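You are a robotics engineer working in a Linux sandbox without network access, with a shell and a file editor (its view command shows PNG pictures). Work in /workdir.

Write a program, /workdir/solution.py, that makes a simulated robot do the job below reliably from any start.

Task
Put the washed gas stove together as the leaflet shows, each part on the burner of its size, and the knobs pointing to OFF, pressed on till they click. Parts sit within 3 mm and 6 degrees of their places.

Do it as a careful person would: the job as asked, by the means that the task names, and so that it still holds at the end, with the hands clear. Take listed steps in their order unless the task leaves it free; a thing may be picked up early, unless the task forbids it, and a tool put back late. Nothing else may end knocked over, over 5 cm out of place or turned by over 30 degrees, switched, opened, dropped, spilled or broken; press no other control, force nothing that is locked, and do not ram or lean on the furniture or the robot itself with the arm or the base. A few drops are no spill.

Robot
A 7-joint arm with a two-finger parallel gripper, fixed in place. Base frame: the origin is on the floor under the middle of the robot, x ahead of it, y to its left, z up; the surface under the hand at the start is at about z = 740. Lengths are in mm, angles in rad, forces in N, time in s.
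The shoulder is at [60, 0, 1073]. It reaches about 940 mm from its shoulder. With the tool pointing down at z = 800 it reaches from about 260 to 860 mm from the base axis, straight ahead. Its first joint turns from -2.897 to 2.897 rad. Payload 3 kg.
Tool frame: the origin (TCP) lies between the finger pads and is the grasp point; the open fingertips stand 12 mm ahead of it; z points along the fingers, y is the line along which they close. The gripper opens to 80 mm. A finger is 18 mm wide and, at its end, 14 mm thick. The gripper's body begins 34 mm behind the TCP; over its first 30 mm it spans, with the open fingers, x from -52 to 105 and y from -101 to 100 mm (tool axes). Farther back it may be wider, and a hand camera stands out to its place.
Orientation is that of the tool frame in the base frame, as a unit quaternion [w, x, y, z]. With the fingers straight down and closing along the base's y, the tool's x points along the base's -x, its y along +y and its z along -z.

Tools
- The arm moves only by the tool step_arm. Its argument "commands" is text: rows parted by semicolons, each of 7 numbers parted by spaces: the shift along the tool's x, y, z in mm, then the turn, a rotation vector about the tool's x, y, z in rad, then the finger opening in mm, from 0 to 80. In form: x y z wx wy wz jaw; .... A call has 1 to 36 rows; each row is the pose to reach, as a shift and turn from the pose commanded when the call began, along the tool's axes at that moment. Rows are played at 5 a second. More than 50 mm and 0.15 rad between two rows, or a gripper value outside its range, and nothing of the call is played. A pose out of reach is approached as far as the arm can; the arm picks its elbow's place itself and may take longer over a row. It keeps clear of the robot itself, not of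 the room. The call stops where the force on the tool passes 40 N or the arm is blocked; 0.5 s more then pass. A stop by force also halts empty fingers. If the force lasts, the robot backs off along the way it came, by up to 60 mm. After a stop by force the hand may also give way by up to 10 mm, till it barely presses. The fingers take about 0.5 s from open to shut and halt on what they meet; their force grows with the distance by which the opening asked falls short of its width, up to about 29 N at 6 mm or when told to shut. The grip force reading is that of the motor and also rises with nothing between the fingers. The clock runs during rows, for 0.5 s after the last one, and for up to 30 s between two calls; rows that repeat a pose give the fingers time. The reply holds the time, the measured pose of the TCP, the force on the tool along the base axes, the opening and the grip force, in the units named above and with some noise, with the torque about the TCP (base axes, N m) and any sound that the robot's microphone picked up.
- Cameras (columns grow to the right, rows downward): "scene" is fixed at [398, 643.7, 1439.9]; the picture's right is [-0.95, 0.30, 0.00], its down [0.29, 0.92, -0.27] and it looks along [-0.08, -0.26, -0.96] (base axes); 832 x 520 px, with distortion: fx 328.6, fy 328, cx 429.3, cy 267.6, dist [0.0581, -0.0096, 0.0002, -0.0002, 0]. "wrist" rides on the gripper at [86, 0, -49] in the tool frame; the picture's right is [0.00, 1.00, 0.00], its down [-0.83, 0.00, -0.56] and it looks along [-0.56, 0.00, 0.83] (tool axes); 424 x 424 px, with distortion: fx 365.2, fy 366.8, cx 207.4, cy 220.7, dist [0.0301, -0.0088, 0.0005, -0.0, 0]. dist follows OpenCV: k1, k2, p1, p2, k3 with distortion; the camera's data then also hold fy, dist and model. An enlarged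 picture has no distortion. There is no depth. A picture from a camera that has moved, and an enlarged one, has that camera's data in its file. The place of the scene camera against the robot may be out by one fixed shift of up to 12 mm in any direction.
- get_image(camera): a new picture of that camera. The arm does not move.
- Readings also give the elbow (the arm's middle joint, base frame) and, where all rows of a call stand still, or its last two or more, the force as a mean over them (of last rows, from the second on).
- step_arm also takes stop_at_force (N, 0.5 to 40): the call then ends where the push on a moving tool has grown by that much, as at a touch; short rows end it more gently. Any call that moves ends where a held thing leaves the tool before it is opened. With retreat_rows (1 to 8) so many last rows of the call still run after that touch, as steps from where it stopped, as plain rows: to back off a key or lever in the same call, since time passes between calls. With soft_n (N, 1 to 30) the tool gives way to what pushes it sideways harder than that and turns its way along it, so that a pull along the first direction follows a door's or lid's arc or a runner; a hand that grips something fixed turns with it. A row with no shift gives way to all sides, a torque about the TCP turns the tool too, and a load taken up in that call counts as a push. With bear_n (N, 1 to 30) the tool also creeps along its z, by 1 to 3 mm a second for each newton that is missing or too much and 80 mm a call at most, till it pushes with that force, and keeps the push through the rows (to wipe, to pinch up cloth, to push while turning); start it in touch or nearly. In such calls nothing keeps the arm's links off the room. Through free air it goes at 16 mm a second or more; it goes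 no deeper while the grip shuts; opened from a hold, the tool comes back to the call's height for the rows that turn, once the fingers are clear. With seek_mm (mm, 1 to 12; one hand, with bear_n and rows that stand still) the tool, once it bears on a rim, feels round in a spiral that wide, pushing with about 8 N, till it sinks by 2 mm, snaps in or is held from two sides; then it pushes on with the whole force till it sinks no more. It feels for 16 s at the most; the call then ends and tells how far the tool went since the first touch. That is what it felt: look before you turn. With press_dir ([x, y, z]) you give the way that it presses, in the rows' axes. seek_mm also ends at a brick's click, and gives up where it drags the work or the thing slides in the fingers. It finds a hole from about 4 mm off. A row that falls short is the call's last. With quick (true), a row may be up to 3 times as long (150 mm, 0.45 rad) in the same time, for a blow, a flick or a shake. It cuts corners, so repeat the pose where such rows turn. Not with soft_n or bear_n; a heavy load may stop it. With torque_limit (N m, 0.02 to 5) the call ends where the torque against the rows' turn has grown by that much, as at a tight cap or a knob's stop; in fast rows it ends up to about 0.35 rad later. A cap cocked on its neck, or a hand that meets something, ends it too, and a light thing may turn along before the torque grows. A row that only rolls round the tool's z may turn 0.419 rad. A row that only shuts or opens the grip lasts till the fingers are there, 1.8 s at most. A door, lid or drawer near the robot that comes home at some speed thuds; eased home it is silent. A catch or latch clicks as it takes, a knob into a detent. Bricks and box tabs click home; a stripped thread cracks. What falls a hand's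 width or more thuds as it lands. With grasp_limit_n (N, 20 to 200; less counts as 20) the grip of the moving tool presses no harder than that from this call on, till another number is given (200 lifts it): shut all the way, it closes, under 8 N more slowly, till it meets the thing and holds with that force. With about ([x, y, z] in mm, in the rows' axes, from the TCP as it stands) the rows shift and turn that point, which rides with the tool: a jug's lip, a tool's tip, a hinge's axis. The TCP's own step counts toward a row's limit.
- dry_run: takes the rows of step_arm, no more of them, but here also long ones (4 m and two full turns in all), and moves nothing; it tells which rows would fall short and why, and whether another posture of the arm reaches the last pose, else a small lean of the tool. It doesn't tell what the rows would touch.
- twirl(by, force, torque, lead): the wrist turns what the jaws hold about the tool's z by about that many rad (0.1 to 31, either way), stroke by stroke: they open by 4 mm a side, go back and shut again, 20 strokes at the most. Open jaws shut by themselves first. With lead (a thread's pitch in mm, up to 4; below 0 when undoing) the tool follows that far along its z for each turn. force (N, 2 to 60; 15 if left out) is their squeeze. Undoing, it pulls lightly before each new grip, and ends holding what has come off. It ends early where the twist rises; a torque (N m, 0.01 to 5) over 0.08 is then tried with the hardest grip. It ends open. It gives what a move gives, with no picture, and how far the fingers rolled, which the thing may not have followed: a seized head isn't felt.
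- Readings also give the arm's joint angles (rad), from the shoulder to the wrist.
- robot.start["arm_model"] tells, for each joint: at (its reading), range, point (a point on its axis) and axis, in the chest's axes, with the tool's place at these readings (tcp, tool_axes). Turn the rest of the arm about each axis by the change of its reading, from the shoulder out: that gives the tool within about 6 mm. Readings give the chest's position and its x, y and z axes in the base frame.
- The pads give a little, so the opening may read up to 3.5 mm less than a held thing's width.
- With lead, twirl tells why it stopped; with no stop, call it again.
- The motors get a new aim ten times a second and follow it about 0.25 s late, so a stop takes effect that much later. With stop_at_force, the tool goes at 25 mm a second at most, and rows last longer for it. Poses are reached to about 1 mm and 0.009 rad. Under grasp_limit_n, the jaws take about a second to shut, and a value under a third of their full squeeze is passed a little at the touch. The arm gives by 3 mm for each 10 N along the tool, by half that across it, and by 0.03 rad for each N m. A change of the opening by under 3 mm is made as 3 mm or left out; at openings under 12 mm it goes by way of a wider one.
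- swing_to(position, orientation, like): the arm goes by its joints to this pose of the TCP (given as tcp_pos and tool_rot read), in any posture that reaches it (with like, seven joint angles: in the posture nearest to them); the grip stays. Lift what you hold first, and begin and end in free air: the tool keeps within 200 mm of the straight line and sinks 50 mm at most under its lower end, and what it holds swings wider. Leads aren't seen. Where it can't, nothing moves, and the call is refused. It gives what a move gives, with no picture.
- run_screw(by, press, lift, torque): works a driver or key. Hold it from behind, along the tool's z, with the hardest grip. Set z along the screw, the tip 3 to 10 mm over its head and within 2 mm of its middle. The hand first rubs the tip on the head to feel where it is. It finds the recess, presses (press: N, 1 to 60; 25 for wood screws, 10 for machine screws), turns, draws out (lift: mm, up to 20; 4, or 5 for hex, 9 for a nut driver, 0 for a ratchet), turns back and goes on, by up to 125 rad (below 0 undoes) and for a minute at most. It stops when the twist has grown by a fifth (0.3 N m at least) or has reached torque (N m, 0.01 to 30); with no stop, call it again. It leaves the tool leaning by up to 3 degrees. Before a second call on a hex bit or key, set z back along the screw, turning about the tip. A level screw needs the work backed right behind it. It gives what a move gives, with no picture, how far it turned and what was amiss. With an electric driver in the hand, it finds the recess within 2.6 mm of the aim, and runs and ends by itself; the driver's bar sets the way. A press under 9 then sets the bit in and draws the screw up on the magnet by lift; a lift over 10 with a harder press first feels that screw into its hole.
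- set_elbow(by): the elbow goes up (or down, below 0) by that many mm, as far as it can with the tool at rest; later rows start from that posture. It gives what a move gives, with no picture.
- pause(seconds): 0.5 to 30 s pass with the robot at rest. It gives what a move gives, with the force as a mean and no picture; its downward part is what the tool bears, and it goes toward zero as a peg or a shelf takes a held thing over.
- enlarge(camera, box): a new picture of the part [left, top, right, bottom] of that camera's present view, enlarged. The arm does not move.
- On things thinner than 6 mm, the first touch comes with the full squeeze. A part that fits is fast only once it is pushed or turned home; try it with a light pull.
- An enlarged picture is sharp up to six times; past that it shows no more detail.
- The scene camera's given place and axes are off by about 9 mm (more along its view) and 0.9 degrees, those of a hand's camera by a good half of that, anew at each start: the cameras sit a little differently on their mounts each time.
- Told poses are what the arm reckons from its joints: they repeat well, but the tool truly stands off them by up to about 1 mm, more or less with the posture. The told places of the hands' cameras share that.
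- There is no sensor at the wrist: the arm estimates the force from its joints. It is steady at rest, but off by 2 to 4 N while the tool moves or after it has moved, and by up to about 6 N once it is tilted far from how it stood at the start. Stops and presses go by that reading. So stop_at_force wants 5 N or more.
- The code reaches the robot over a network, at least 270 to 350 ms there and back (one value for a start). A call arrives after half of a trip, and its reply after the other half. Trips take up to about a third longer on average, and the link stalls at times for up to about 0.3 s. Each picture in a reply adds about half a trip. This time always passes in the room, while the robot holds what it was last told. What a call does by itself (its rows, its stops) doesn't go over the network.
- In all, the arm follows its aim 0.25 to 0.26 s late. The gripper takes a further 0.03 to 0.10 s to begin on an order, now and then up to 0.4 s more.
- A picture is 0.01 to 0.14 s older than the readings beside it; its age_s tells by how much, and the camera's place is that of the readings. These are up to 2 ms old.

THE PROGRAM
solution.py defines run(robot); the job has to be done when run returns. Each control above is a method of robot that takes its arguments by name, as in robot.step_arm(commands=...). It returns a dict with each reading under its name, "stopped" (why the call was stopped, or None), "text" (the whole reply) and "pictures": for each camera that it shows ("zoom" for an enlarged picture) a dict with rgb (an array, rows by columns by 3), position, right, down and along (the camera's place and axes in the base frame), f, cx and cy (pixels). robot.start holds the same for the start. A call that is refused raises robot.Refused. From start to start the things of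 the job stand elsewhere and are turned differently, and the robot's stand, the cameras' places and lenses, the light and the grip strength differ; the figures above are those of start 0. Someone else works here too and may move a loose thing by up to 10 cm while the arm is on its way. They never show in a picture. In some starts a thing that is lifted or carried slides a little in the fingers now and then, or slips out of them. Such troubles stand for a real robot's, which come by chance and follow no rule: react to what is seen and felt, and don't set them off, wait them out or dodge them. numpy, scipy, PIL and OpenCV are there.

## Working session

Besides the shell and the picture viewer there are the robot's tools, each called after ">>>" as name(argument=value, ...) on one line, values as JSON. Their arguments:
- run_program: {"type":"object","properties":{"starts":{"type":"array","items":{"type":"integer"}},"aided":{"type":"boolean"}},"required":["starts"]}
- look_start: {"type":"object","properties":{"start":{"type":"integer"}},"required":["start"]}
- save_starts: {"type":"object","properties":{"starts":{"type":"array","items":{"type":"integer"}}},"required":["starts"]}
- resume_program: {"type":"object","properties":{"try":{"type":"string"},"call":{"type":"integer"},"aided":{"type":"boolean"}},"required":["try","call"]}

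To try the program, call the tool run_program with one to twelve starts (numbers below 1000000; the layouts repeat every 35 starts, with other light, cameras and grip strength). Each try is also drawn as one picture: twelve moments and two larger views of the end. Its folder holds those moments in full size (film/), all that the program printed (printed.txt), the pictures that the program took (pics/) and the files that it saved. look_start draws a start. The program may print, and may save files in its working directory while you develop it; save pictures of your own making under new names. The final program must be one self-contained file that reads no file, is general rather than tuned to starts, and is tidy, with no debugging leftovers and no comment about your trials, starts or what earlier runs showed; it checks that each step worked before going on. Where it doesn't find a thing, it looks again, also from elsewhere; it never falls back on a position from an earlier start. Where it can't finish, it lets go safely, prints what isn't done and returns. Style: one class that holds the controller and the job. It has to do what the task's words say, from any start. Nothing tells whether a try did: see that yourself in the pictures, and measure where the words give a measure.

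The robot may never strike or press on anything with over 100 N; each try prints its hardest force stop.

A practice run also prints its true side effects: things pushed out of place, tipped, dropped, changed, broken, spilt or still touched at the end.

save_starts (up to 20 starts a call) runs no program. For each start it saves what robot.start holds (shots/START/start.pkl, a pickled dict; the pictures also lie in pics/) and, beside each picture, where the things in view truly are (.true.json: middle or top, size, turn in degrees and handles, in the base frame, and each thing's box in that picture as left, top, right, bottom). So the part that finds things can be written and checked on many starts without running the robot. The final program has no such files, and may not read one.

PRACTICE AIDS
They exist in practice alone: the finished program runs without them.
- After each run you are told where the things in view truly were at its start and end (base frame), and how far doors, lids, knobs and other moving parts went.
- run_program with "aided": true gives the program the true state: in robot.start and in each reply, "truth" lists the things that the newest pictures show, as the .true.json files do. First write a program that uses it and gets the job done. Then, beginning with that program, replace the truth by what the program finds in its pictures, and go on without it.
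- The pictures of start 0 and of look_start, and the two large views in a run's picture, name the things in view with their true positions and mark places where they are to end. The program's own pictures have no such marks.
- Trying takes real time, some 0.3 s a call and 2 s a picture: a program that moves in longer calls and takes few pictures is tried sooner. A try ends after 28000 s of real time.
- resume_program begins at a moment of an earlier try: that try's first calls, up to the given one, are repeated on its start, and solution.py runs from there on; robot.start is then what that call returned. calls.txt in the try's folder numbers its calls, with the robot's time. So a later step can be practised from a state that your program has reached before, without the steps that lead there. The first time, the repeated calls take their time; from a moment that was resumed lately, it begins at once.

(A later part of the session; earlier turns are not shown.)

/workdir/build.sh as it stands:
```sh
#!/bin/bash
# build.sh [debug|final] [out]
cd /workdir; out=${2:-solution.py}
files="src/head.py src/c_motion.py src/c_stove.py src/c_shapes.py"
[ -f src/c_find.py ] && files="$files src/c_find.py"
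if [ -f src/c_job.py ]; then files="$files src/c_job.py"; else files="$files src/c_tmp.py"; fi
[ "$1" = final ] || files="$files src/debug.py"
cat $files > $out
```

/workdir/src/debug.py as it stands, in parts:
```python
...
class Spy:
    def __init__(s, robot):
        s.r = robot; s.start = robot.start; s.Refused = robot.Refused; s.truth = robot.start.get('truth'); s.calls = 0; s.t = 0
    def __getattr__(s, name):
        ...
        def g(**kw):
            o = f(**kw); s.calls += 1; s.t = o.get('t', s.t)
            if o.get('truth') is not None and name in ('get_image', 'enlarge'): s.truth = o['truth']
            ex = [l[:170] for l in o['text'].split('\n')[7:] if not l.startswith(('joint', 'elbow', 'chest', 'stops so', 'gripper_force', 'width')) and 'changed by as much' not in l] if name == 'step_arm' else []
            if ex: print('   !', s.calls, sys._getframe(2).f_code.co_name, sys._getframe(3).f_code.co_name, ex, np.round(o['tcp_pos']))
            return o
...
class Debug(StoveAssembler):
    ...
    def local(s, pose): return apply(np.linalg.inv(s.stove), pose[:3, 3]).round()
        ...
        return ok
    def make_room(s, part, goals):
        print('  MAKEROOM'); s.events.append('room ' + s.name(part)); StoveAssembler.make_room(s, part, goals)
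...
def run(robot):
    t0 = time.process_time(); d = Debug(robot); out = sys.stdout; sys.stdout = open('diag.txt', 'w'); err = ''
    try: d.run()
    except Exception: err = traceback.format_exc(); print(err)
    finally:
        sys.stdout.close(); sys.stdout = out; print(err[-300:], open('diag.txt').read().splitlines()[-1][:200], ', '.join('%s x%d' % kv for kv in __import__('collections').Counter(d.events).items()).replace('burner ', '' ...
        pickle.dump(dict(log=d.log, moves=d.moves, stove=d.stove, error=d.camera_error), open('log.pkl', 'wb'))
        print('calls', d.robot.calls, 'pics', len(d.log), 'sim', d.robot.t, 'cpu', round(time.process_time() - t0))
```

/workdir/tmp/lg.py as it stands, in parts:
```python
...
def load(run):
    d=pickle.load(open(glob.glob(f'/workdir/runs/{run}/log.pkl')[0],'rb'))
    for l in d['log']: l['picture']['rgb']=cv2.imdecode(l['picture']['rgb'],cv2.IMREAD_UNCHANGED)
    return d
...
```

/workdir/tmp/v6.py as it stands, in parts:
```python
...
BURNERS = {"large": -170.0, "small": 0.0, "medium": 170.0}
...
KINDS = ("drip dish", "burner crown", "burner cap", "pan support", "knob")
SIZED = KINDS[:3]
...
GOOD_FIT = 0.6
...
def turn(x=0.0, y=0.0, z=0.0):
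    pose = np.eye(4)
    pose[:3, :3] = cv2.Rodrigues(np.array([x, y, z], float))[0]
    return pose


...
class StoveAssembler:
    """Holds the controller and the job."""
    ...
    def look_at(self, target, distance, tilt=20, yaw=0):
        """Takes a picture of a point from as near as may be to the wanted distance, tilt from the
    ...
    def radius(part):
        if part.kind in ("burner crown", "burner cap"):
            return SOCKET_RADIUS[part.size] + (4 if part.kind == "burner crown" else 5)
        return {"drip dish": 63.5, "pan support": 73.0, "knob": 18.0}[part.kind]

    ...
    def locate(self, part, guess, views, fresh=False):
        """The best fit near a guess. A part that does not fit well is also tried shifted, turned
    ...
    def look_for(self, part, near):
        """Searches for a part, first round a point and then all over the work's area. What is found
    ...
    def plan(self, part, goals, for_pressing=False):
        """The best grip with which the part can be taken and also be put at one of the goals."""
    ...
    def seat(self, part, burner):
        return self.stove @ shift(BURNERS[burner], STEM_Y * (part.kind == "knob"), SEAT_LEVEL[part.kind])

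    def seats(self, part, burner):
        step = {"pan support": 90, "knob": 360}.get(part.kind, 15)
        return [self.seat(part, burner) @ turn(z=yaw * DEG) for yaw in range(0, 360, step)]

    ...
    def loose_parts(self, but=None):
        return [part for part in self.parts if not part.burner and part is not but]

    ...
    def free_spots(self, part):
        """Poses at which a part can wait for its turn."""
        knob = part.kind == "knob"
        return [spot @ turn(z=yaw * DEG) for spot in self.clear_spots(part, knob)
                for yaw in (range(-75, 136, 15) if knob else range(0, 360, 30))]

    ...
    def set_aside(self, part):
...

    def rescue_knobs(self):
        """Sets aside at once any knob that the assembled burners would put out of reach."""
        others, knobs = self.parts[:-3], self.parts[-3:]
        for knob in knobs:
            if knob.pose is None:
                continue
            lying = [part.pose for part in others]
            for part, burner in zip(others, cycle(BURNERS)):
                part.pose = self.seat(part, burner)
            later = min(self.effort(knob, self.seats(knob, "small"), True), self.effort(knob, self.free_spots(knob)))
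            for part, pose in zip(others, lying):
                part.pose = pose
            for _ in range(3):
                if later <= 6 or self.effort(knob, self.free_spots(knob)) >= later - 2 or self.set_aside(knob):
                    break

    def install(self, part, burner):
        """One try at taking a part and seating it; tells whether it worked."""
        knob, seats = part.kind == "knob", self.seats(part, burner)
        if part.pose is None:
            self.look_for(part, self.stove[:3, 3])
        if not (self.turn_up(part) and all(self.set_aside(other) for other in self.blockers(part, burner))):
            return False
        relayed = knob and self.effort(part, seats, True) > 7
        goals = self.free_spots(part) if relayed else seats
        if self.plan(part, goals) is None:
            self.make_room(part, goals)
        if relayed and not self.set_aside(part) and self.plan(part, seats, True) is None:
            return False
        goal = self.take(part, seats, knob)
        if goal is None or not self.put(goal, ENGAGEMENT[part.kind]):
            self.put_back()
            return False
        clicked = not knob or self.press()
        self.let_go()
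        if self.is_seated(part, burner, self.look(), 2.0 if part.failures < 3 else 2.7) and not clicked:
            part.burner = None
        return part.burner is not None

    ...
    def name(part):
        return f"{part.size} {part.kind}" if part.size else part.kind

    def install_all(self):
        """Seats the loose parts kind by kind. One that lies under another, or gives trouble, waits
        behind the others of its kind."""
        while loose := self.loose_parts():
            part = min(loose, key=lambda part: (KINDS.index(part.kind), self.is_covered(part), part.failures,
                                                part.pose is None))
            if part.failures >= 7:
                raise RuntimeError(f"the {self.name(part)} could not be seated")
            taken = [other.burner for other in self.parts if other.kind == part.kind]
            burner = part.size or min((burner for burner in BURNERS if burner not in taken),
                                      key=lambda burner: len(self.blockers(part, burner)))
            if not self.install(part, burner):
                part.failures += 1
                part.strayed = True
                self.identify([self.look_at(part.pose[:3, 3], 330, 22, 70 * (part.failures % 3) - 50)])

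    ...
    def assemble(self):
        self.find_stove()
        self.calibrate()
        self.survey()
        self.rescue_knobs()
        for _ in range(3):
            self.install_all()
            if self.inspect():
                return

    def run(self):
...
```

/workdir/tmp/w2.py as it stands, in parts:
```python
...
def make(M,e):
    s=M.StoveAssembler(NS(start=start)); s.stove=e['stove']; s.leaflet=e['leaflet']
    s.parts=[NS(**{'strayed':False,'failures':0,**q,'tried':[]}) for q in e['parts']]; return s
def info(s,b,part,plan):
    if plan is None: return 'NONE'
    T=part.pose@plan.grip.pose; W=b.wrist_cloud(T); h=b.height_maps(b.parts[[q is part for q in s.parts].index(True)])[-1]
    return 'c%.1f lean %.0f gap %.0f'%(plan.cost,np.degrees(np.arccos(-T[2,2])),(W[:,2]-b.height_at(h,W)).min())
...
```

>>> run_program(starts=[228,53,181,62], aided=true)

```text
start 228: the program ran to its end; ended at 871 s after 320 calls; force stops 0; side effects: none; picture: runs/062_start228/film.png
truly, at the start (base frame, mm): gas stove middle [536.0, 293.0, 782.0], turned -45.0 degrees; large drip dish middle [945.0, -54.0, 754.0], turned -45.0 degrees; large burner crown middle [329.0, 654.0, 758.0], turned -45.0 degrees; large burner cap middle [838.0, 11.0, 755.0], turned -45.0 degrees; pan support middle [85.0, 594.0, 775.0], turned -45.0 degrees; small drip dish middle [836.0, -164.0, 754.0], turned -45.0 degrees; small burner crown middle [138.0, 477.0, 758.0], turned -45.0 degrees; small burner cap middle [827.0, 120.0, 755.0], turned -45.0 degrees; pan support middle [262.0, 537.0, 775.0], turned -30.0 degrees; medium drip dish middle [696.0, -73.0, 754.0], turned 106.0 degrees; medium burner crown middle [187.0, 385.0, 758.0], turned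 135.0 degrees; medium burner cap middle [764.0, 71.0, 755.0], turned -45.0 degrees; pan support middle [205.0, 714.0, 775.0], turned -15.0 degrees; stove knob middle [385.0, 591.0, 761.0], turned -45.0 degrees; stove knob middle [909.0, 196.0, 758.0], turned -55.0 degrees; stove knob middle [887.0, 74.0, 761.0], turned -60.0 degrees
truly, at the end (base frame, mm): gas stove middle [536.0, 293.0, 782.0], turned -45.0 degrees; large drip dish middle [434.0, 431.0, 812.0], turned -39.0 degrees; large burner cap middle [433.0, 431.0, 837.0], turned -74.0 degrees; pan support middle [434.0, 430.0, 833.0], turned -135.0 degrees; small drip dish middle [556.0, 311.0, 812.0], turned 52.0 degrees; small burner crown middle [555.0, 311.0, 826.0], turned 0.0 degrees; small burner cap middle [555.0, 311.0, 837.0], turned -89.0 degrees; pan support middle [555.0, 311.0, 833.0], turned -45.0 degrees; medium drip dish middle [676.0, 193.0, 812.0], turned 75.0 degrees; medium burner crown middle [676.0, 192.0, 826.0], turned 0.0 degrees; medium burner cap middle [676.0, 192.0, 837.0], turned -89.0 degrees; pan support middle [677.0, 192.0, 833.0], turned -135.0 degrees; stove knob middle [342.0, 338.0, 823.0], turned -45.0 degrees; stove knob middle [909.0, 196.0, 758.0], turned -55.0 degrees; stove knob middle [463.0, 219.0, 823.0], turned -45.0 degrees; drip dish board middle [849.0, -21.0, 744.0], turned -45.0 degrees
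 Not done: knob moved large cap, FAIL large cap, room knob x7, aside x9, FAIL knob x7
calls 320 pics 110 sim 870.5 cpu 86

start 53: the program ran to its end; ended at 939 s after 345 calls; force stops 0; side effects: none; picture: runs/062_start53/film.png
truly, at the start (base frame, mm): gas stove middle [536.0, 293.0, 782.0], turned -45.0 degrees; large drip dish middle [945.0, -54.0, 754.0], turned -45.0 degrees; large burner crown middle [329.0, 654.0, 758.0], turned -45.0 degrees; large burner cap middle [838.0, 11.0, 755.0], turned -45.0 degrees; pan support middle [85.0, 594.0, 775.0], turned -45.0 degrees; small drip dish middle [836.0, -164.0, 754.0], turned -45.0 degrees; small burner crown middle [138.0, 477.0, 758.0], turned -45.0 degrees; small burner cap middle [827.0, 120.0, 755.0], turned -45.0 degrees; pan support middle [262.0, 537.0, 775.0], turned -30.0 degrees; medium drip dish middle [696.0, -74.0, 754.0], turned 106.0 degrees; medium burner crown middle [187.0, 385.0, 758.0], turned 135.0 degrees; medium burner cap middle [764.0, 71.0, 755.0], turned -45.0 degrees; pan support middle [205.0, 714.0, 775.0], turned -15.0 degrees; stove knob middle [385.0, 590.0, 761.0], turned -45.0 degrees; stove knob middle [909.0, 196.0, 758.0], turned -55.0 degrees; stove knob middle [887.0, 74.0, 761.0], turned -60.0 degrees
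truly, at the end (base frame, mm): gas stove middle [536.0, 293.0, 782.0], turned -45.0 degrees; large drip dish middle [433.0, 431.0, 812.0], turned -54.0 degrees; large burner crown middle [434.0, 430.0, 826.0], turned -75.0 degrees; large burner cap middle [434.0, 431.0, 837.0], turned 60.0 degrees; pan support middle [434.0, 431.0, 833.0], turned -134.0 degrees; small drip dish middle [555.0, 311.0, 812.0], turned 52.0 degrees; small burner crown middle [555.0, 311.0, 826.0], turned -150.0 degrees; small burner cap middle [554.0, 310.0, 837.0], turned -89.0 degrees; pan support middle [676.0, 192.0, 833.0], turned -134.0 degrees; medium drip dish middle [676.0, 193.0, 812.0], turned 60.0 degrees; medium burner crown middle [675.0, 192.0, 826.0], turned 31.0 degrees; medium burner cap middle [676.0, 193.0, 837.0], turned -90.0 degrees; pan support middle [554.0, 312.0, 833.0], turned -44.0 degrees; stove knob middle [584.0, 99.0, 823.0], turned -44.0 degrees; stove knob middle [463.0, 218.0, 823.0], turned -45.0 degrees; stove knob middle [342.0, 338.0, 823.0], turned -45.0 degrees
 The stove is put together. aside x3
calls 345 pics 113 sim 938.6 cpu 66

start 181: the program ran to its end; ended at 919 s after 334 calls; force stops 0; side effects: none; picture: runs/062_start181/film.png
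truly, at the start (base frame, mm): gas stove middle [453.0, 283.0, 782.0], turned -45.0 degrees; large drip dish middle [875.0, -54.0, 754.0], turned -45.0 degrees; large burner crown middle [258.0, 654.0, 758.0], turned -45.0 degrees; large burner cap middle [767.0, 11.0, 755.0], turned -45.0 degrees; pan support middle [14.0, 594.0, 775.0], turned -45.0 degrees; small drip dish middle [765.0, -164.0, 754.0], turned -45.0 degrees; small burner crown middle [67.0, 477.0, 758.0], turned -45.0 degrees; small burner cap middle [757.0, 120.0, 755.0], turned -45.0 degrees; pan support middle [191.0, 537.0, 775.0], turned -30.0 degrees; medium drip dish middle [610.0, -76.0, 754.0], turned -157.0 degrees; medium burner crown middle [129.0, 419.0, 758.0], turned -45.0 degrees; medium burner cap middle [693.0, 71.0, 755.0], turned -45.0 degrees; pan support middle [134.0, 714.0, 775.0], turned -15.0 degrees; stove knob middle [344.0, 606.0, 761.0], turned -136.0 degrees; stove knob middle [934.0, 53.0, 761.0], turned 100.0 degrees; stove knob middle [817.0, 220.0, 758.0], turned 56.0 degrees
truly, at the end (base frame, mm): gas stove middle [453.0, 283.0, 782.0], turned -45.0 degrees; large drip dish middle [351.0, 422.0, 812.0], turned -129.0 degrees; large burner crown middle [351.0, 421.0, 826.0], turned -46.0 degrees; large burner cap middle [351.0, 420.0, 837.0], turned 15.0 degrees; pan support middle [471.0, 301.0, 833.0], turned -135.0 degrees; small drip dish middle [472.0, 302.0, 812.0], turned -134.0 degrees; small burner crown middle [471.0, 301.0, 826.0], turned -120.0 degrees; small burner cap middle [471.0, 301.0, 837.0], turned -90.0 degrees; pan support middle [592.0, 182.0, 833.0], turned -134.0 degrees; medium drip dish middle [592.0, 181.0, 812.0], turned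 159.0 degrees; medium burner crown middle [592.0, 181.0, 826.0], turned 150.0 degrees; medium burner cap middle [592.0, 180.0, 837.0], turned -90.0 degrees; pan support middle [350.0, 422.0, 833.0], turned 45.0 degrees; stove knob middle [259.0, 330.0, 823.0], turned -45.0 degrees; stove knob middle [379.0, 209.0, 823.0], turned -45.0 degrees; stove knob middle [499.0, 89.0, 823.0], turned -45.0 degrees
 The stove is put together. aside x2
calls 334 pics 109 sim 918.5 cpu 70

start 62: the program ran to its end; ended at 908 s after 346 calls; force stops 0; side effects: none; picture: runs/062_start62/film.png
truly, at the start (base frame, mm): gas stove middle [488.0, 318.0, 782.0], turned -45.0 degrees; large drip dish middle [910.0, -19.0, 754.0], turned -45.0 degrees; large burner crown middle [293.0, 689.0, 758.0], turned -45.0 degrees; large burner cap middle [803.0, 46.0, 755.0], turned -45.0 degrees; pan support middle [49.0, 629.0, 775.0], turned -45.0 degrees; small drip dish middle [800.0, -129.0, 754.0], turned -45.0 degrees; small burner crown middle [78.0, 496.0, 758.0], turned -161.0 degrees; small burner cap middle [782.0, 170.0, 755.0], turned 35.0 degrees; pan support middle [226.0, 573.0, 775.0], turned -30.0 degrees; medium drip dish middle [668.0, -62.0, 754.0], turned -45.0 degrees; medium burner crown middle [164.0, 454.0, 758.0], turned -45.0 degrees; medium burner cap middle [728.0, 106.0, 755.0], turned -45.0 degrees; pan support middle [170.0, 750.0, 775.0], turned -15.0 degrees; stove knob middle [350.0, 626.0, 761.0], turned -45.0 degrees; stove knob middle [907.0, 155.0, 761.0], turned 54.0 degrees; stove knob middle [880.0, 88.0, 761.0], turned -54.0 degrees
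truly, at the end (base frame, mm): gas stove middle [488.0, 318.0, 782.0], turned -45.0 degrees; large drip dish middle [387.0, 456.0, 812.0], turned -174.0 degrees; large burner crown middle [386.0, 457.0, 826.0], turned -90.0 degrees; large burner cap middle [385.0, 458.0, 837.0], turned -91.0 degrees; pan support middle [507.0, 337.0, 833.0], turned -135.0 degrees; small drip dish middle [507.0, 336.0, 812.0], turned -125.0 degrees; small burner crown middle [506.0, 337.0, 826.0], turned 153.0 degrees; small burner cap middle [506.0, 337.0, 837.0], turned 36.0 degrees; pan support middle [626.0, 217.0, 833.0], turned -135.0 degrees; medium drip dish middle [628.0, 217.0, 812.0], turned -90.0 degrees; medium burner crown middle [627.0, 216.0, 826.0], turned -150.0 degrees; medium burner cap middle [627.0, 216.0, 837.0], turned -75.0 degrees; pan support middle [386.0, 457.0, 833.0], turned -45.0 degrees; stove knob middle [414.0, 245.0, 823.0], turned -45.0 degrees; stove knob middle [294.0, 365.0, 823.0], turned -45.0 degrees; stove knob middle [535.0, 124.0, 823.0], turned -45.0 degrees
 The stove is put together. aside x3
calls 346 pics 113 sim 907.9 cpu 66
```

```bash
cd /workdir && cp tmp/final_v5.py solution.py && grep -c leant runs/062_*/diag.txt; head -14 runs/062_start228/diag.txt | cut -c1-170; echo ...; awk '/== knob/{f=1} f' runs/062_start228/diag.txt | grep -v "load pic\|still pic\|put err\|press err\|snap\|misplacement" | cut -c1-150 | head -36; echo; head -8 runs/062_start53/diag.txt | cut -c1-170
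```

```text
runs/062_start181/diag.txt:0
runs/062_start228/diag.txt:0
runs/062_start53/diag.txt:0
runs/062_start62/diag.txt:0
calibrated (11, 37, np.float64(0.212)) [-4.27  0.61  0.18  1.39 -1.51  4.82] stove [555.67 311.56 806.79] -44.55 pics 13
leaflet [ 16. 201. -66.] 6 216 missing []
== large drip dish large [535.  14. -57.] call 44
  plan c5.9 lean 22->22 w0 yaw 109->51
  locate pic 22 q 0.85 moved [ 0.2 -0.4 -0.2] vs truth [ 1.9 -0.   1.2] tilt 0.2/0 dyaw 0.0
  still pic 23 True q 0.88 
  load pic 24 True w 0.0 q 0.58/0.93 off [-6.   1.1  0. ] [-0.8  0.8 -0. ] vs truth [ 1.8 -0.4  2.1] tilt 1.2/2 dyaw 0.0
  load pic 25 True w 0.0 q 0.87/0.87 off [-5.8  1.1  0.1] [-0.9  1.1 -0. ] vs truth [ 0.7 -0.1  2.4] tilt 0.5/1 dyaw 0.0
    put err [-0.1  0.5  3.3] entry [ 0.4 -0.2] F [-0.5, 0.3, 1.4] w 0.0
  locate pic 26 q 0.77 moved [ 0.2  0.9 -0. ] vs truth [0.7 0.7 0.7] tilt 0.2/0 dyaw 0.0
  misplacement [ 0.9 -0.   0.2  0. ]
  SEATED vs truth [ 0.5 -0.2  0.8] tilt 0.0/0 dyaw 0.0
== small drip dish small [ 534. -141.  -58.] call 59
  plan c1.5 lean 9->9 w0 yaw -61->-11
...
== knob large [333. 168. -65.] call 233
  MAKEROOM
-- aside [333. 168. -65.]
  plan NONE
== knob large [-317.   81.  -58.] call 235
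-- aside [-317.   81.  -58.]
  plan c1.6 lean 10->10 w36 yaw 87->84
  locate pic 86 q 0.87 moved [-0.6  0.  -1.1] vs truth [0.7 0.6 0.1] tilt 0.2/0 dyaw 1.7
  plan c2.4 lean 6->6 w11 yaw -21->-5
  locate pic 90 q 0.91 moved [ 0.8 -1.1 -0.4] vs truth [ 1.5 -0.  -0.4] tilt 0.1/0 dyaw 0.4
  locate pic 94 q 0.86 moved [-0.   0.6 -1.1] vs truth [ 1.3  0.8 -0.8] tilt 0.0/0 dyaw -0.2
  SEATED vs truth [1.3 0.2 0.3] tilt 0.0/0 dyaw 0.5
== knob small [404.  65. -59.] call 272
-- aside [404.  65. -59.]
  plan c2.3 lean 20->20 w11 yaw 24->69
  locate pic 95 q 0.93 moved [ 0.7  1.1 -0.8] vs truth [ 3.1  1.6 -0. ] tilt 0.1/0 dyaw -0.1
  plan c0.6 lean 0->0 w11 yaw 69->17
  locate pic 99 q 0.92 moved [ 0.5  0.4 -1. ] vs truth [1.5 0.2 0.2] tilt 0.1/0 dyaw 0.7
  locate pic 103 q 0.90 moved [ 0.5  0.5 -1. ] vs truth [ 2.   0.4 -0.7] tilt 0.1/0 dyaw 0.2
  SEATED vs truth [ 1.5 -0.1  0.3] tilt 0.0/0 dyaw 0.5
== knob medium [333. 168. -65.] call 307
  MAKEROOM
-- aside [333. 168. -65.]
  plan NONE
== knob medium [333. 168. -65.] call 309
  MAKEROOM
-- aside [333. 168. -65.]
  plan NONE
== knob medium [333. 168. -65.] call 311
  MAKEROOM
-- aside [333. 168. -65.]
  plan NONE
== knob medium [333. 168. -65.] call 313
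  MAKEROOM
-- aside [333. 168. -65.]
  plan NONE

calibrated (11, 37, np.float64(0.171)) [ 2.98 -3.09  3.34 -4.32 -4.62  3.29] stove [554.5  311.22 806.41] -44.57 pics 13
leaflet [ 16. 201. -66.] 6 216 missing []
-- aside [333. 162. -60.]
  plan c17.6 lean 31->48 w36 yaw 195->-63
  locate pic 22 q 0.91 moved [ 0.2  0.3 -0.8] vs truth [-0.1  0.7  0.4] tilt 18.6/19 dyaw -0.8
  still pic 23 True q 0.96 
  load pic 24 True w 34.1 q 0.97/0.97 off [0.2 0.  0.6] [ 0.   0.  -0.2] vs truth [ 0.6  0.5 -0.2] tilt 18.7/18 dyaw -0.7
  load pic 25 True w 34.1 q 0.97/0.97 off [ 0.2 -0.1  0.4] [ 0.  -0.  -0.1] vs truth [-0.9 -0.4  0.6] tilt 0.1/0 dyaw -0.3
```

```bash
cd /workdir && python - <<'E'
import re
s=open('tmp/v6.py').read()
for n in ('look_at','locate','identify'):
    m=re.search(r'    def %s\(.*?(?=\n    (def |@|# ---))'%n,s,re.S); print(m.group(0))
E
export OMP_NUM_THREADS=1; cat > tmp/w5.py <<'E'
import sys; sys.path.insert(0,'tmp')
from w2 import *
L=pickle.load(open('runs/062_start228/log.pkl','rb')); last=None
for k,e in enumerate(L['log']):
    ks=[q for q in e['parts'][12:] if q['pose'] is not None and np.linalg.norm(q['pose'][:2,3]-[909,196])<30]
    if ks:
        P=ks[0]['pose']; d=(P[:3,3].round(1).tolist(),round(np.degrees(np.arccos(P[2,2]))),ks[0]['strayed'])
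        if d!=last: print(k,e['tag'][:40],d)
        last=d
E
python tmp/w5.py
```

```text
    def look_at(self, target, distance, tilt=20, yaw=0):
        """Takes a picture of a point from as near as may be to the wanted distance, tilt from the
        vertical and yaw against the arm's own direction (degrees)."""
        azimuth = np.arctan2(target[1], target[0] - SHOULDER[0])
        options = list(product(range(-90, 181, 15), (5, 12, 20, 27, 34, 42, 50), (1.0, 0.87, 0.75, 1.2)))
        back = np.linalg.inv(self.mount)
        poses = [shift(*target) @ turn(z=azimuth + a * DEG) @ DOWN @ turn(y=-t * DEG)
                 @ turn(z=np.pi / 2) @ shift(z=-distance * d) @ back for a, t, d in options]
        costs = [((a - yaw) / 30) ** 2 + ((t - tilt) / 12) ** 2 + ((d - 1) / 0.13) ** 2 for a, t, d in options]
        best, _ = self.cheapest(poses, costs, 80, self.height_maps(self.held)[:1])
        if best is not None:
            self.travel(poses[best])
        return self.look()

    def locate(self, part, guess, views, fresh=False):
        """The best fit near a guess. A part that does not fit well is also tried shifted, turned
        and tipped; for a fresh one, the guess gives no more than the place."""
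        views = self.views_on(guess[:3, 3], views)
        if not views:
            return guess, 0.0
        frees = [self.clear_of_others(view, part, guess) for view in views]
        if self.overturned(part, guess):
            return self.fit_overturned(part, [guess], views, frees)
        middle = shift(z=MIDDLE[part.kind])

        def best_of(starts, spread):
            return self.best_fit(part, starts, views, frees, spread)

        def better(old, new, by=0.0):
            return new if new[1] > old[1] + by else old

        def level(pose):
            yaw = np.arctan2(pose[1, 0] - pose[0, 1], pose[0, 0] + pose[1, 1])
            return shift(*(pose @ middle)[:2, 3], guess[2, 3]) @ turn(z=yaw)

        yaws = YAWS.get(part.kind, [0])
        best = (guess, 0.0) if fresh else best_of([guess], LYING_FLAT)
        if best[1] < 0.75:
            best = better(best, best_of([level(guess) @ turn(z=yaw * DEG) for yaw in yaws], LYING_FLAT))
        if 0.3 < best[1] < (0.8 if fresh else 0.92):
            steps = [(0, 0, -BOARD_HEIGHT), *(step for radius in ((3.5,) if fresh else (3.5, 7.0))
                                              for step in circle(radius, 0, np.arange(6) * np.pi / 3))]
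            best = better(best, best_of([shift(*step) @ level(best[0]) for step in steps], LYING_FLAT))
        if 0.3 < best[1] < 0.78:
            tip = 0.15 if self.radius(part) > 50 else 0.45
            tipped = best_of([best[0] @ middle @ turn(*axis) @ turn(z=yaw * DEG) @ np.linalg.inv(middle)
                              for axis in circle(tip, 0, np.arange(6) * np.pi / 3)
                              for yaw in (range(0, 360, 45) if part.kind == "knob" else [0])], LYING_ASKEW)
            tipped = better(tipped, best_of([tipped[0]], LYING_ASKEW))
            if tipped[0][2, 2] < np.cos(tip / 3):
                best = better(best, tipped, 0.06)
        if part.kind in WAIST and part.strayed and best[1] > 0.3:
            return self.unless_overturned(part, best, level(guess)[:3, 3], views, frees)
        return best

    def identify(self, views, lost=None):
        """Finds the loose parts that the views show, or those like a lost one, and notes their poses.
        Only the lost one may be found overturned, and a stray one that is known to lean stays as noted."""
        kinds = [lost.kind] if lost else KINDS
        seated = [part for part in self.parts if part.burner]
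        taken = [part for part in self.loose_parts() if part.pose is not None
                 and (lost and part.kind in LOOKALIKES[lost.kind] or part.strayed and part.pose[2, 2] < 0.98)]
        places = [place for kind, view, ground in product(kinds, views, (self.board_level(), self.stove[2, 3]))
                  for place in self.round_things(view, kind, ground) if self.ground_level(place.pose[:3, 3]) == ground]
        places += [SimpleNamespace(kind=part.kind, size=part.size, pose=self.seat(part, part.size), score=1.0)
                   for below, part in zip(self.parts[:6], self.parts[3:9]) if below.burner and part.kind in kinds]
        found, tried = [], []
        for place in sorted(places, key=lambda place: (place.kind != "pan support", -place.score)):
            if (any(self.overlap(place, probe) for probe in found if probe.quality > 0.75)
                    or any(self.overlap(place, part) for part in seated + taken if part.kind == place.kind)
                    or any((old.kind, old.size) == (place.kind, place.size)
                           and np.abs(old.pose - place.pose).max() < 8 for old in tried)):
                continue
            tried.append(place)
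            sizes = self.dish_holes(place.pose, views) if place.kind == "drip dish" else {place.size: (place.pose, 0)}
            for size, (guess, doubt) in sizes.items():
                probe = SimpleNamespace(kind=place.kind, size=size, strayed=lost is not None and size == lost.size)
                if self.looks_right(probe, guess, views):
                    probe.pose, quality = self.locate(probe, guess, views, fresh=True)
                    probe.quality = quality - doubt
                    if (probe.quality > GOOD_FIT and self.looks_right(probe, probe.pose, views)
                            and not self.is_socket(probe)):
                        found.append(probe)
        for probe in sorted(found, key=lambda probe: -probe.quality):
            alike = [part for part in self.parts if (part.kind, part.size) == (probe.kind, probe.size)
                     and not any(part is other for other in (self.held, *seated, *taken))]
            if alike and not any(self.overlap(probe, part) for part in taken):
                part = min(alike, key=lambda part: 30 if part.pose is None else np.abs(part.pose - probe.pose).max())
                part.pose = probe.pose
                taken.append(part)

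22 approach<take<install<install<install_al ([907.3, 194.1, 746.0], 20, False)
55 approach<take<install<install<install_al ([910.8, 197.5, 741.9], 19, False)
85 look_at<install_all ([910.8, 197.5, 741.9], 19, True)
```

```bash
cd /workdir && export OMP_NUM_THREADS=1; cat > tmp/w6.py <<'E'
import sys; sys.path.insert(0,'tmp')
from w2 import *
from itertools import cycle
rng=np.random.default_rng(2)
L=pickle.load(open('runs/062_start228/log.pkl','rb')); e=L['log'][22]
G=pickle.load(open('runs/062_start53/log.pkl','rb'))['log'][23]
near=lambda ps: min(range(12,15),key=lambda k:np.linalg.norm(ps[k]['pose'][:2,3]-[909,196]))
i=near(e['parts']); good=G['parts'][near(G['parts'])]['pose']; print(good[:3,3].round(1))
poses=[e['parts'][i]['pose'],good]
for n in range(5):
    Q=A.turn(*rng.normal(0,.03,3))@good; Q[:3,3]=good[:3,3]+rng.normal(0,1,3)+[.7,0,0]; poses.append(Q)
for P in poses:
    b=make(B,e); k=b.parts[i]; k.pose=P; out=[info(b,b,k,b.plan(k,b.free_spots(k)))]
    for upto in (9,12):
        for part,burner in zip(b.parts[:upto],cycle(B.BURNERS)): part.pose=b.seat(part,burner)
        out.append(info(b,b,k,b.plan(k,b.free_spots(k))))
    print(P[:3,3].round(1),'now / before supports / later:',*out,sep=' | ',flush=True)
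E
timeout 500 python tmp/w6.py
```

```text
[905.9 193.6 745.6]
[907.3 194.1 746. ] | now / before supports / later: | c37.6 lean 43 gap 22 | c29.1 lean 32 gap 26 | c32.3 lean 32 gap 25
[905.9 193.6 745.6] | now / before supports / later: | c17.5 lean 31 gap 33 | c18.1 lean 30 gap 26 | c24.3 lean 30 gap 26
[904.1 195.4 746.8] | now / before supports / later: | c15.6 lean 29 gap 42 | c14.7 lean 34 gap 29 | c29.8 lean 31 gap 33
[906.  194.6 745.3] | now / before supports / later: | c18.0 lean 31 gap 28 | c25.0 lean 34 gap 35 | NONE
[906.5 194.2 745. ] | now / before supports / later: | c19.6 lean 32 gap 28 | c17.6 lean 34 gap 32 | c32.3 lean 31 gap 17
[906.7 194.  746. ] | now / before supports / later: | c15.9 lean 31 gap 28 | c17.1 lean 34 gap 35 | c31.9 lean 32 gap 19
[904.9 191.9 744.1] | now / before supports / later: | c21.5 lean 30 gap 28 | NONE | NONE
```

```bash
cd /workdir && export OMP_NUM_THREADS=1; python - <<'E'
p='src/c_job.py'; s=open(p).read()
old=s[s.index("    def rescue_knobs(self):"):s.index("    def install(self, part, burner):")]
new='''    def examine(self, part):
        """Measures a loose part from close by and from two sides, as a grip at the limit of reach or
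        of room is a matter of millimetres."""
        views = [self.look_at(part.pose[:3, 3], 150 + self.radius(part), 30, yaw) for yaw in (-20, 70)]
        pose, quality = self.locate(part, part.pose, views)
        if quality > GOOD_FIT:
            part.pose = pose
        else:
            self.look_for(part, part.pose[:3, 3])

    def effort_later(self, knob):
        """What it will cost to take a knob once the burners are assembled."""
        others = self.parts[:-3]
        present = [part.pose for part in others]
        for part, burner in zip(others, cycle(BURNERS)):
            part.pose = self.seat(part, burner)
        effort = min(self.effort(knob, self.seats(knob, "small"), True), self.effort(knob, self.free_spots(knob)))
        for part, pose in zip(others, present):
            part.pose = pose
        return effort

    def rescue_knobs(self):
        """Sets aside at once any knob that the assembled burners would put out of reach."""
        for knob in self.parts[-3:]:
            for _ in range(3):
                if knob.pose is None or self.effort_later(knob) < 9:
                    break
                self.examine(knob)
                if self.effort(knob, self.free_spots(knob)) >= self.effort_later(knob) - 2 or self.set_aside(knob):
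                    break

'''
s=s.replace(old,new)
s=s.replace('''        goals = self.free_spots(part) if relayed else seats
        if self.plan(part, goals) is None:
            self.make_room(part, goals)
''','''        goals = self.free_spots(part) if relayed else seats
        if self.plan(part, goals) is None:
            self.examine(part)
            if self.plan(part, goals) is None:
                self.make_room(part, goals)
''')
s=s.replace('''    def install_all(self):
        """Seats the loose parts kind by kind. One that lies under another, or gives trouble, waits
        behind the others of its kind."""
        while loose := self.loose_parts():
''','''    def install_all(self, kinds):
        """Seats the loose parts kind by kind. One that lies under another, or gives trouble, waits
        behind the others of its kind."""
        while loose := [part for part in self.loose_parts() if part.kind in kinds]:
''')
s=s.replace('''        self.rescue_knobs()
        for _ in range(3):
            self.install_all()
''','''        self.rescue_knobs()
        self.install_all(SIZED)
        self.rescue_knobs()
        for _ in range(3):
            self.install_all(KINDS)
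''')
open(p,'w').write(s)
p='src/debug.py'; s=open(p).read()
s=s.replace('''    def make_room(s, part, goals):''','''    def examine(s, part):
        print('  EXAMINE', s.name(part), s.local(part.pose)); s.events.append('examine'); StoveAssembler.examine(s, part)
    def make_room(s, part, goals):''')
s=s.replace('''            if ex: print(''','''            if 'leant' in o['text']: s.leant = True
            if ex: print(''').replace("s.calls = 0; s.t = 0","s.calls = 0; s.t = 0; s.leant = False").replace("print('calls', d.robot.calls,","print('LEANT' * d.robot.leant, 'calls', d.robot.calls,")
open(p,'w').write(s)
E
./build.sh final tmp/v6.py && awk 'length>120' tmp/v6.py | wc -l && ./build.sh debug && python -c "import solution" && echo ok
```

```text
0
ok
```

```bash
cd /workdir && sed -i 's/self.effort_later(knob) < 9:/self.effort_later(knob) <= 6:/' src/c_job.py && ./build.sh final tmp/v6.py && ./build.sh debug && python -c "import solution" && grep -n "effort_later(knob) <= 6" solution.py
```

```text
1464:                if knob.pose is None or self.effort_later(knob) <= 6:
```

>>> run_program(starts=[228,88,193,181], aided=true)

```text
start 228: the program ran to its end; ended at 1117 s after 493 calls; force stops 0; side effects: none; picture: runs/063_start228/film.png
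truly, at the start (base frame, mm): gas stove middle [536.0, 293.0, 782.0], turned -45.0 degrees; large drip dish middle [945.0, -54.0, 754.0], turned -45.0 degrees; large burner crown middle [329.0, 654.0, 758.0], turned -45.0 degrees; large burner cap middle [838.0, 11.0, 755.0], turned -45.0 degrees; pan support middle [85.0, 594.0, 775.0], turned -45.0 degrees; small drip dish middle [836.0, -164.0, 754.0], turned -45.0 degrees; small burner crown middle [138.0, 477.0, 758.0], turned -45.0 degrees; small burner cap middle [827.0, 120.0, 755.0], turned -45.0 degrees; pan support middle [262.0, 537.0, 775.0], turned -30.0 degrees; medium drip dish middle [696.0, -73.0, 754.0], turned 106.0 degrees; medium burner crown middle [187.0, 385.0, 758.0], turned 135.0 degrees; medium burner cap middle [764.0, 71.0, 755.0], turned -45.0 degrees; pan support middle [205.0, 714.0, 775.0], turned -15.0 degrees; stove knob middle [385.0, 591.0, 761.0], turned -45.0 degrees; stove knob middle [909.0, 196.0, 758.0], turned -55.0 degrees; stove knob middle [887.0, 74.0, 761.0], turned -60.0 degrees
truly, at the end (base frame, mm): gas stove middle [536.0, 293.0, 782.0], turned -45.0 degrees; large drip dish middle [434.0, 431.0, 812.0], turned -173.0 degrees; large burner crown middle [434.0, 430.0, 826.0], turned -60.0 degrees; large burner cap middle [434.0, 430.0, 837.0], turned 60.0 degrees; pan support middle [434.0, 431.0, 833.0], turned -135.0 degrees; small drip dish middle [556.0, 311.0, 812.0], turned 51.0 degrees; small burner crown middle [555.0, 311.0, 826.0], turned 0.0 degrees; small burner cap middle [556.0, 311.0, 837.0], turned -89.0 degrees; pan support middle [555.0, 311.0, 833.0], turned -45.0 degrees; medium drip dish middle [676.0, 192.0, 812.0], turned 54.0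 degrees; medium burner crown middle [676.0, 192.0, 826.0], turned 0.0 degrees; medium burner cap middle [676.0, 191.0, 837.0], turned -90.0 degrees; pan support middle [677.0, 191.0, 833.0], turned -135.0 degrees; stove knob middle [463.0, 219.0, 823.0], turned -45.0 degrees; stove knob middle [342.0, 338.0, 823.0], turned -45.0 degrees; stove leaflet middle [763.0, 519.0, 873.0], turned -38.0 degrees
 The stove is put together. examine x5, aside x7
 calls 493 pics 143 sim 1117.1 cpu 92

start 88: the program ran to its end; ended at 1109 s after 480 calls; force stops 0; side effects: none; picture: runs/063_start88/film.png
truly, at the start (base frame, mm): gas stove middle [536.0, 293.0, 782.0], turned -45.0 degrees; large drip dish middle [945.0, -54.0, 754.0], turned -45.0 degrees; large burner crown middle [329.0, 654.0, 758.0], turned -45.0 degrees; large burner cap middle [838.0, 11.0, 755.0], turned -45.0 degrees; pan support middle [85.0, 594.0, 775.0], turned -45.0 degrees; small drip dish middle [836.0, -164.0, 754.0], turned -45.0 degrees; small burner crown middle [138.0, 477.0, 758.0], turned -45.0 degrees; small burner cap middle [827.0, 120.0, 755.0], turned -45.0 degrees; pan support middle [262.0, 537.0, 775.0], turned -30.0 degrees; medium drip dish middle [696.0, -74.0, 754.0], turned 106.0 degrees; medium burner crown middle [187.0, 385.0, 758.0], turned 135.0 degrees; medium burner cap middle [764.0, 71.0, 755.0], turned -45.0 degrees; pan support middle [205.0, 714.0, 775.0], turned -15.0 degrees; stove knob middle [385.0, 590.0, 761.0], turned -45.0 degrees; stove knob middle [909.0, 196.0, 758.0], turned -55.0 degrees; stove knob middle [887.0, 74.0, 761.0], turned -60.0 degrees
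truly, at the end (base frame, mm): gas stove middle [536.0, 293.0, 782.0], turned -45.0 degrees; large drip dish middle [434.0, 431.0, 812.0], turned -52.0 degrees; large burner crown middle [434.0, 431.0, 826.0], turned -56.0 degrees; large burner cap middle [434.0, 430.0, 837.0], turned 60.0 degrees; pan support middle [433.0, 431.0, 833.0], turned -134.0 degrees; small drip dish middle [556.0, 311.0, 812.0], turned 52.0 degrees; small burner crown middle [555.0, 311.0, 826.0], turned -120.0 degrees; small burner cap middle [555.0, 310.0, 837.0], turned -89.0 degrees; pan support middle [554.0, 310.0, 833.0], turned -45.0 degrees; medium drip dish middle [676.0, 191.0, 812.0], turned 58.0 degrees; medium burner crown middle [676.0, 191.0, 826.0], turned 31.0 degrees; medium burner cap middle [676.0, 191.0, 837.0], turned -89.0 degrees; pan support middle [676.0, 192.0, 833.0], turned -134.0 degrees; stove knob middle [584.0, 99.0, 823.0], turned -45.0 degrees; stove knob middle [342.0, 338.0, 823.0], turned -45.0 degrees; stove knob middle [463.0, 218.0, 823.0], turned -45.0 degrees
 The stove is put together. examine x3, aside x5
 calls 480 pics 137 sim 1108.9 cpu 83

start 193: the program ran to its end; ended at 1128 s after 490 calls; force stops 0; side effects: none; picture: runs/063_start193/film.png
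truly, at the start (base frame, mm): gas stove middle [536.0, 293.0, 782.0], turned -45.0 degrees; large drip dish middle [945.0, -54.0, 754.0], turned -45.0 degrees; large burner crown middle [329.0, 654.0, 758.0], turned -45.0 degrees; large burner cap middle [838.0, 11.0, 755.0], turned -45.0 degrees; pan support middle [85.0, 594.0, 775.0], turned -45.0 degrees; small drip dish middle [836.0, -164.0, 754.0], turned -45.0 degrees; small burner crown middle [138.0, 477.0, 758.0], turned -45.0 degrees; small burner cap middle [827.0, 120.0, 755.0], turned -45.0 degrees; pan support middle [262.0, 537.0, 775.0], turned -30.0 degrees; medium drip dish middle [696.0, -74.0, 754.0], turned 106.0 degrees; medium burner crown middle [187.0, 385.0, 758.0], turned 135.0 degrees; medium burner cap middle [764.0, 71.0, 755.0], turned -45.0 degrees; pan support middle [205.0, 714.0, 775.0], turned -15.0 degrees; stove knob middle [385.0, 590.0, 761.0], turned -45.0 degrees; stove knob middle [909.0, 196.0, 758.0], turned -55.0 degrees; stove knob middle [887.0, 74.0, 761.0], turned -60.0 degrees
truly, at the end (base frame, mm): gas stove middle [536.0, 293.0, 782.0], turned -45.0 degrees; large drip dish middle [434.0, 430.0, 812.0], turned -158.0 degrees; large burner crown middle [434.0, 430.0, 826.0], turned -75.0 degrees; large burner cap middle [434.0, 430.0, 837.0], turned 60.0 degrees; pan support middle [433.0, 431.0, 833.0], turned -134.0 degrees; small drip dish middle [555.0, 311.0, 812.0], turned 51.0 degrees; small burner crown middle [555.0, 311.0, 826.0], turned -128.0 degrees; small burner cap middle [555.0, 311.0, 837.0], turned -74.0 degrees; pan support middle [555.0, 311.0, 833.0], turned -44.0 degrees; medium drip dish middle [676.0, 192.0, 812.0], turned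 66.0 degrees; medium burner crown middle [676.0, 192.0, 826.0], turned 30.0 degrees; medium burner cap middle [676.0, 191.0, 837.0], turned -90.0 degrees; pan support middle [677.0, 192.0, 833.0], turned -135.0 degrees; stove knob middle [463.0, 218.0, 823.0], turned -44.0 degrees; stove knob middle [342.0, 338.0, 823.0], turned -45.0 degrees; stove knob middle [584.0, 99.0, 823.0], turned -44.0 degrees
 The stove is put together. examine x3, aside x5, moved small dish, FAIL small dish x1
 calls 490 pics 140 sim 1128.1 cpu 92

start 181: the program ran to its end; ended at 967 s after 350 calls; force stops 0; side effects: none; picture: runs/063_start181/film.png
truly, at the start (base frame, mm): gas stove middle [453.0, 283.0, 782.0], turned -45.0 degrees; large drip dish middle [875.0, -54.0, 754.0], turned -45.0 degrees; large burner crown middle [258.0, 654.0, 758.0], turned -45.0 degrees; large burner cap middle [767.0, 11.0, 755.0], turned -45.0 degrees; pan support middle [14.0, 594.0, 775.0], turned -45.0 degrees; small drip dish middle [765.0, -164.0, 754.0], turned -45.0 degrees; small burner crown middle [67.0, 477.0, 758.0], turned -45.0 degrees; small burner cap middle [757.0, 120.0, 755.0], turned -45.0 degrees; pan support middle [191.0, 537.0, 775.0], turned -30.0 degrees; medium drip dish middle [610.0, -76.0, 754.0], turned -157.0 degrees; medium burner crown middle [129.0, 419.0, 758.0], turned -45.0 degrees; medium burner cap middle [693.0, 71.0, 755.0], turned -45.0 degrees; pan support middle [134.0, 714.0, 775.0], turned -15.0 degrees; stove knob middle [344.0, 606.0, 761.0], turned -136.0 degrees; stove knob middle [934.0, 53.0, 761.0], turned 100.0 degrees; stove knob middle [817.0, 220.0, 758.0], turned 56.0 degrees
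truly, at the end (base frame, mm): gas stove middle [453.0, 283.0, 782.0], turned -45.0 degrees; large drip dish middle [352.0, 422.0, 812.0], turned -129.0 degrees; large burner crown middle [351.0, 421.0, 826.0], turned -45.0 degrees; large burner cap middle [351.0, 421.0, 837.0], turned 15.0 degrees; pan support middle [471.0, 301.0, 833.0], turned -135.0 degrees; small drip dish middle [472.0, 302.0, 812.0], turned -134.0 degrees; small burner crown middle [471.0, 302.0, 826.0], turned -121.0 degrees; small burner cap middle [471.0, 302.0, 837.0], turned -90.0 degrees; pan support middle [592.0, 181.0, 833.0], turned -135.0 degrees; medium drip dish middle [591.0, 181.0, 812.0], turned 173.0 degrees; medium burner crown middle [591.0, 182.0, 826.0], turned 150.0 degrees; medium burner cap middle [592.0, 181.0, 837.0], turned -90.0 degrees; pan support middle [350.0, 422.0, 833.0], turned 45.0 degrees; stove knob middle [379.0, 209.0, 823.0], turned -45.0 degrees; stove knob middle [259.0, 330.0, 823.0], turned -45.0 degrees; stove knob middle [499.0, 89.0, 823.0], turned -45.0 degrees
 The stove is put together. examine x4, aside x2
 calls 350 pics 117 sim 966.9 cpu 72
```

```bash
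cd /workdir && cp tmp/final_v5.py solution.py && sed -n 3,42p runs/063_start88/diag.txt | cut -c1-210; grep -c "  ! " runs/063_start*/diag.txt
```

```text
  EXAMINE knob [333. 163. -61.]
  locate pic 23 q 0.82 moved [-0.5  0.3  0.5] vs truth [-0.3 -0.   1.2] tilt 18.8/19 dyaw -0.3
-- aside [333. 163. -61.]
  plan c17.4 lean 31->48 w36 yaw 194->-63
   ! 49 travel approach ['out of reach, approached as far as the arm can: row 7 (row 7: the arm is stretched; short by 2.0 mm and 0.052 rad)'] [863. 158. 849.]
   ! 51 travel approach ['out of reach, approached as far as the arm can: row 2 (row 2: the arm is stretched; short by 2.0 mm and 0.052 rad)'] [862. 158. 848.]
   ! 53 travel approach ['out of reach, approached as far as the arm can: row 2 (row 2: the arm is stretched; short by 2.0 mm and 0.07 rad)'] [861. 158. 848.]
  locate pic 24 q 0.88 moved [ 0.5  0.4 -0.6] vs truth [0.1 0.5 0.6] tilt 18.8/19 dyaw 1.8
  plan c19.1 lean 32->48 w36 yaw 192->-53
   ! 56 travel approach ['out of reach, approached as far as the arm can: row 2 (row 2: the arm is stretched; short by 2.0 mm and 0.052 rad)'] [860. 158. 848.]
   ! 58 travel approach ['out of reach, approached as far as the arm can: row 2 (row 2: the arm is stretched; short by 3.0 mm and 0.052 rad)'] [857. 158. 848.]
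   ! 60 travel approach ['out of reach, approached as far as the arm can: row 2 (row 2: the arm is stretched; short by 2.0 mm and 0.052 rad)'] [856. 158. 848.]
  locate pic 25 q 0.83 moved [ 0.   0.6 -0.4] vs truth [0.1 1.1 0.2] tilt 18.7/19 dyaw 1.9
  plan c20.7 lean 32->48 w36 yaw 192->-53
   ! 63 travel approach ['out of reach, approached as far as the arm can: row 2 (row 2: the arm is stretched; short by 2.0 mm and 0.07 rad)'] [855. 159. 848.]
   ! 65 travel approach ['out of reach, approached as far as the arm can: row 2 (row 2: the arm is stretched; short by 3.0 mm and 0.052 rad)'] [853. 158. 848.]
   ! 67 travel approach ['out of reach, approached as far as the arm can: row 2 (row 2: the arm is stretched; short by 2.0 mm and 0.052 rad)'] [852. 159. 847.]
  locate pic 26 q 0.88 moved [ 0.3 -0.  -0.3] vs truth [ 0.3  1.  -0.1] tilt 18.7/19 dyaw 2.2
  plan c22.4 lean 32->48 w36 yaw 192->-53
   ! 70 travel approach ['out of reach, approached as far as the arm can: row 2 (row 2: the arm is stretched; short by 2.0 mm and 0.07 rad)'] [851. 159. 847.]
   ! 72 travel approach ['out of reach, approached as far as the arm can: row 2 (row 2: the arm is stretched; short by 2.0 mm and 0.052 rad)'] [850. 159. 848.]
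   ! 74 travel approach ['out of reach, approached as far as the arm can: row 2 (row 2: the arm is stretched; short by 2.0 mm and 0.07 rad)'] [849. 159. 847.]
  locate pic 27 q 0.87 moved [0.1 0.  0. ] vs truth [ 0.4  1.1 -0. ] tilt 18.6/19 dyaw 2.4
  plan c24.0 lean 32->48 w36 yaw 193->-53
   ! 77 travel approach ['out of reach, approached as far as the arm can: row 2 (row 2: the arm is stretched; short by 2.0 mm and 0.052 rad)'] [849. 160. 846.]
   ! 79 travel approach ['out of reach, approached as far as the arm can: row 2 (row 2: the arm is stretched; short by 2.0 mm and 0.052 rad)'] [848. 160. 846.]
   ! 81 travel approach ['out of reach, approached as far as the arm can: row 3 (row 3: the arm is stretched; short by 4.0 mm and 0.087 rad)'] [846. 160. 846.]
  locate pic 28 q 0.87 moved [-0.4  0.1 -0.2] vs truth [ 0.1  1.2 -0.2] tilt 18.6/19 dyaw 2.2
  plan c25.5 lean 32->48 w36 yaw 192->-53
   ! 84 travel approach ['out of reach, approached as far as the arm can: row 2 (row 2: the arm is stretched; short by 2.0 mm and 0.052 rad)'] [846. 161. 846.]
   ! 86 travel approach ['out of reach, approached as far as the arm can: row 2 (row 2: the arm is stretched; short by 2.0 mm and 0.052 rad)'] [845. 161. 846.]
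   ! 88 travel approach ['out of reach, approached as far as the arm can: row 3 (row 3: the arm is stretched; short by 4.0 mm and 0.087 rad)'] [844. 162. 845.]
  locate pic 29 q 0.86 moved [ 0.1 -0.4  0.1] vs truth [ 0.   0.8 -0.1] tilt 18.5/19 dyaw 3.3
  EXAMINE knob [333. 163. -62.]
   ! 91 travel look_at ['out of reach, approached as far as the arm can: row 3 (row 3: the arm is stretched; short by 4.0 mm and 0.052 rad)'] [844. 163. 843.]
  locate pic 31 q 0.85 moved [-0.2 -0.7  1.1] vs truth [-0.1 -0.1  1. ] tilt 18.3/19 dyaw 0.0
-- aside [333. 163. -61.]
  plan c26.6 lean 32->48 w36 yaw 190->-53
   ! 97 travel approach ['out of reach, approached as far as the arm can: row 7 (row 7: the arm is stretched; short by 2.0 mm and 0.07 rad)'] [864. 160. 847.]
   ! 99 travel approach ['out of reach, approached as far as the arm can: row 2 (row 2: the arm is stretched; short by 2.0 mm and 0.07 rad)'] [862. 160. 847.]
runs/063_start181/diag.txt:3
runs/063_start193/diag.txt:57
runs/063_start228/diag.txt:57
runs/063_start88/diag.txt:56
```

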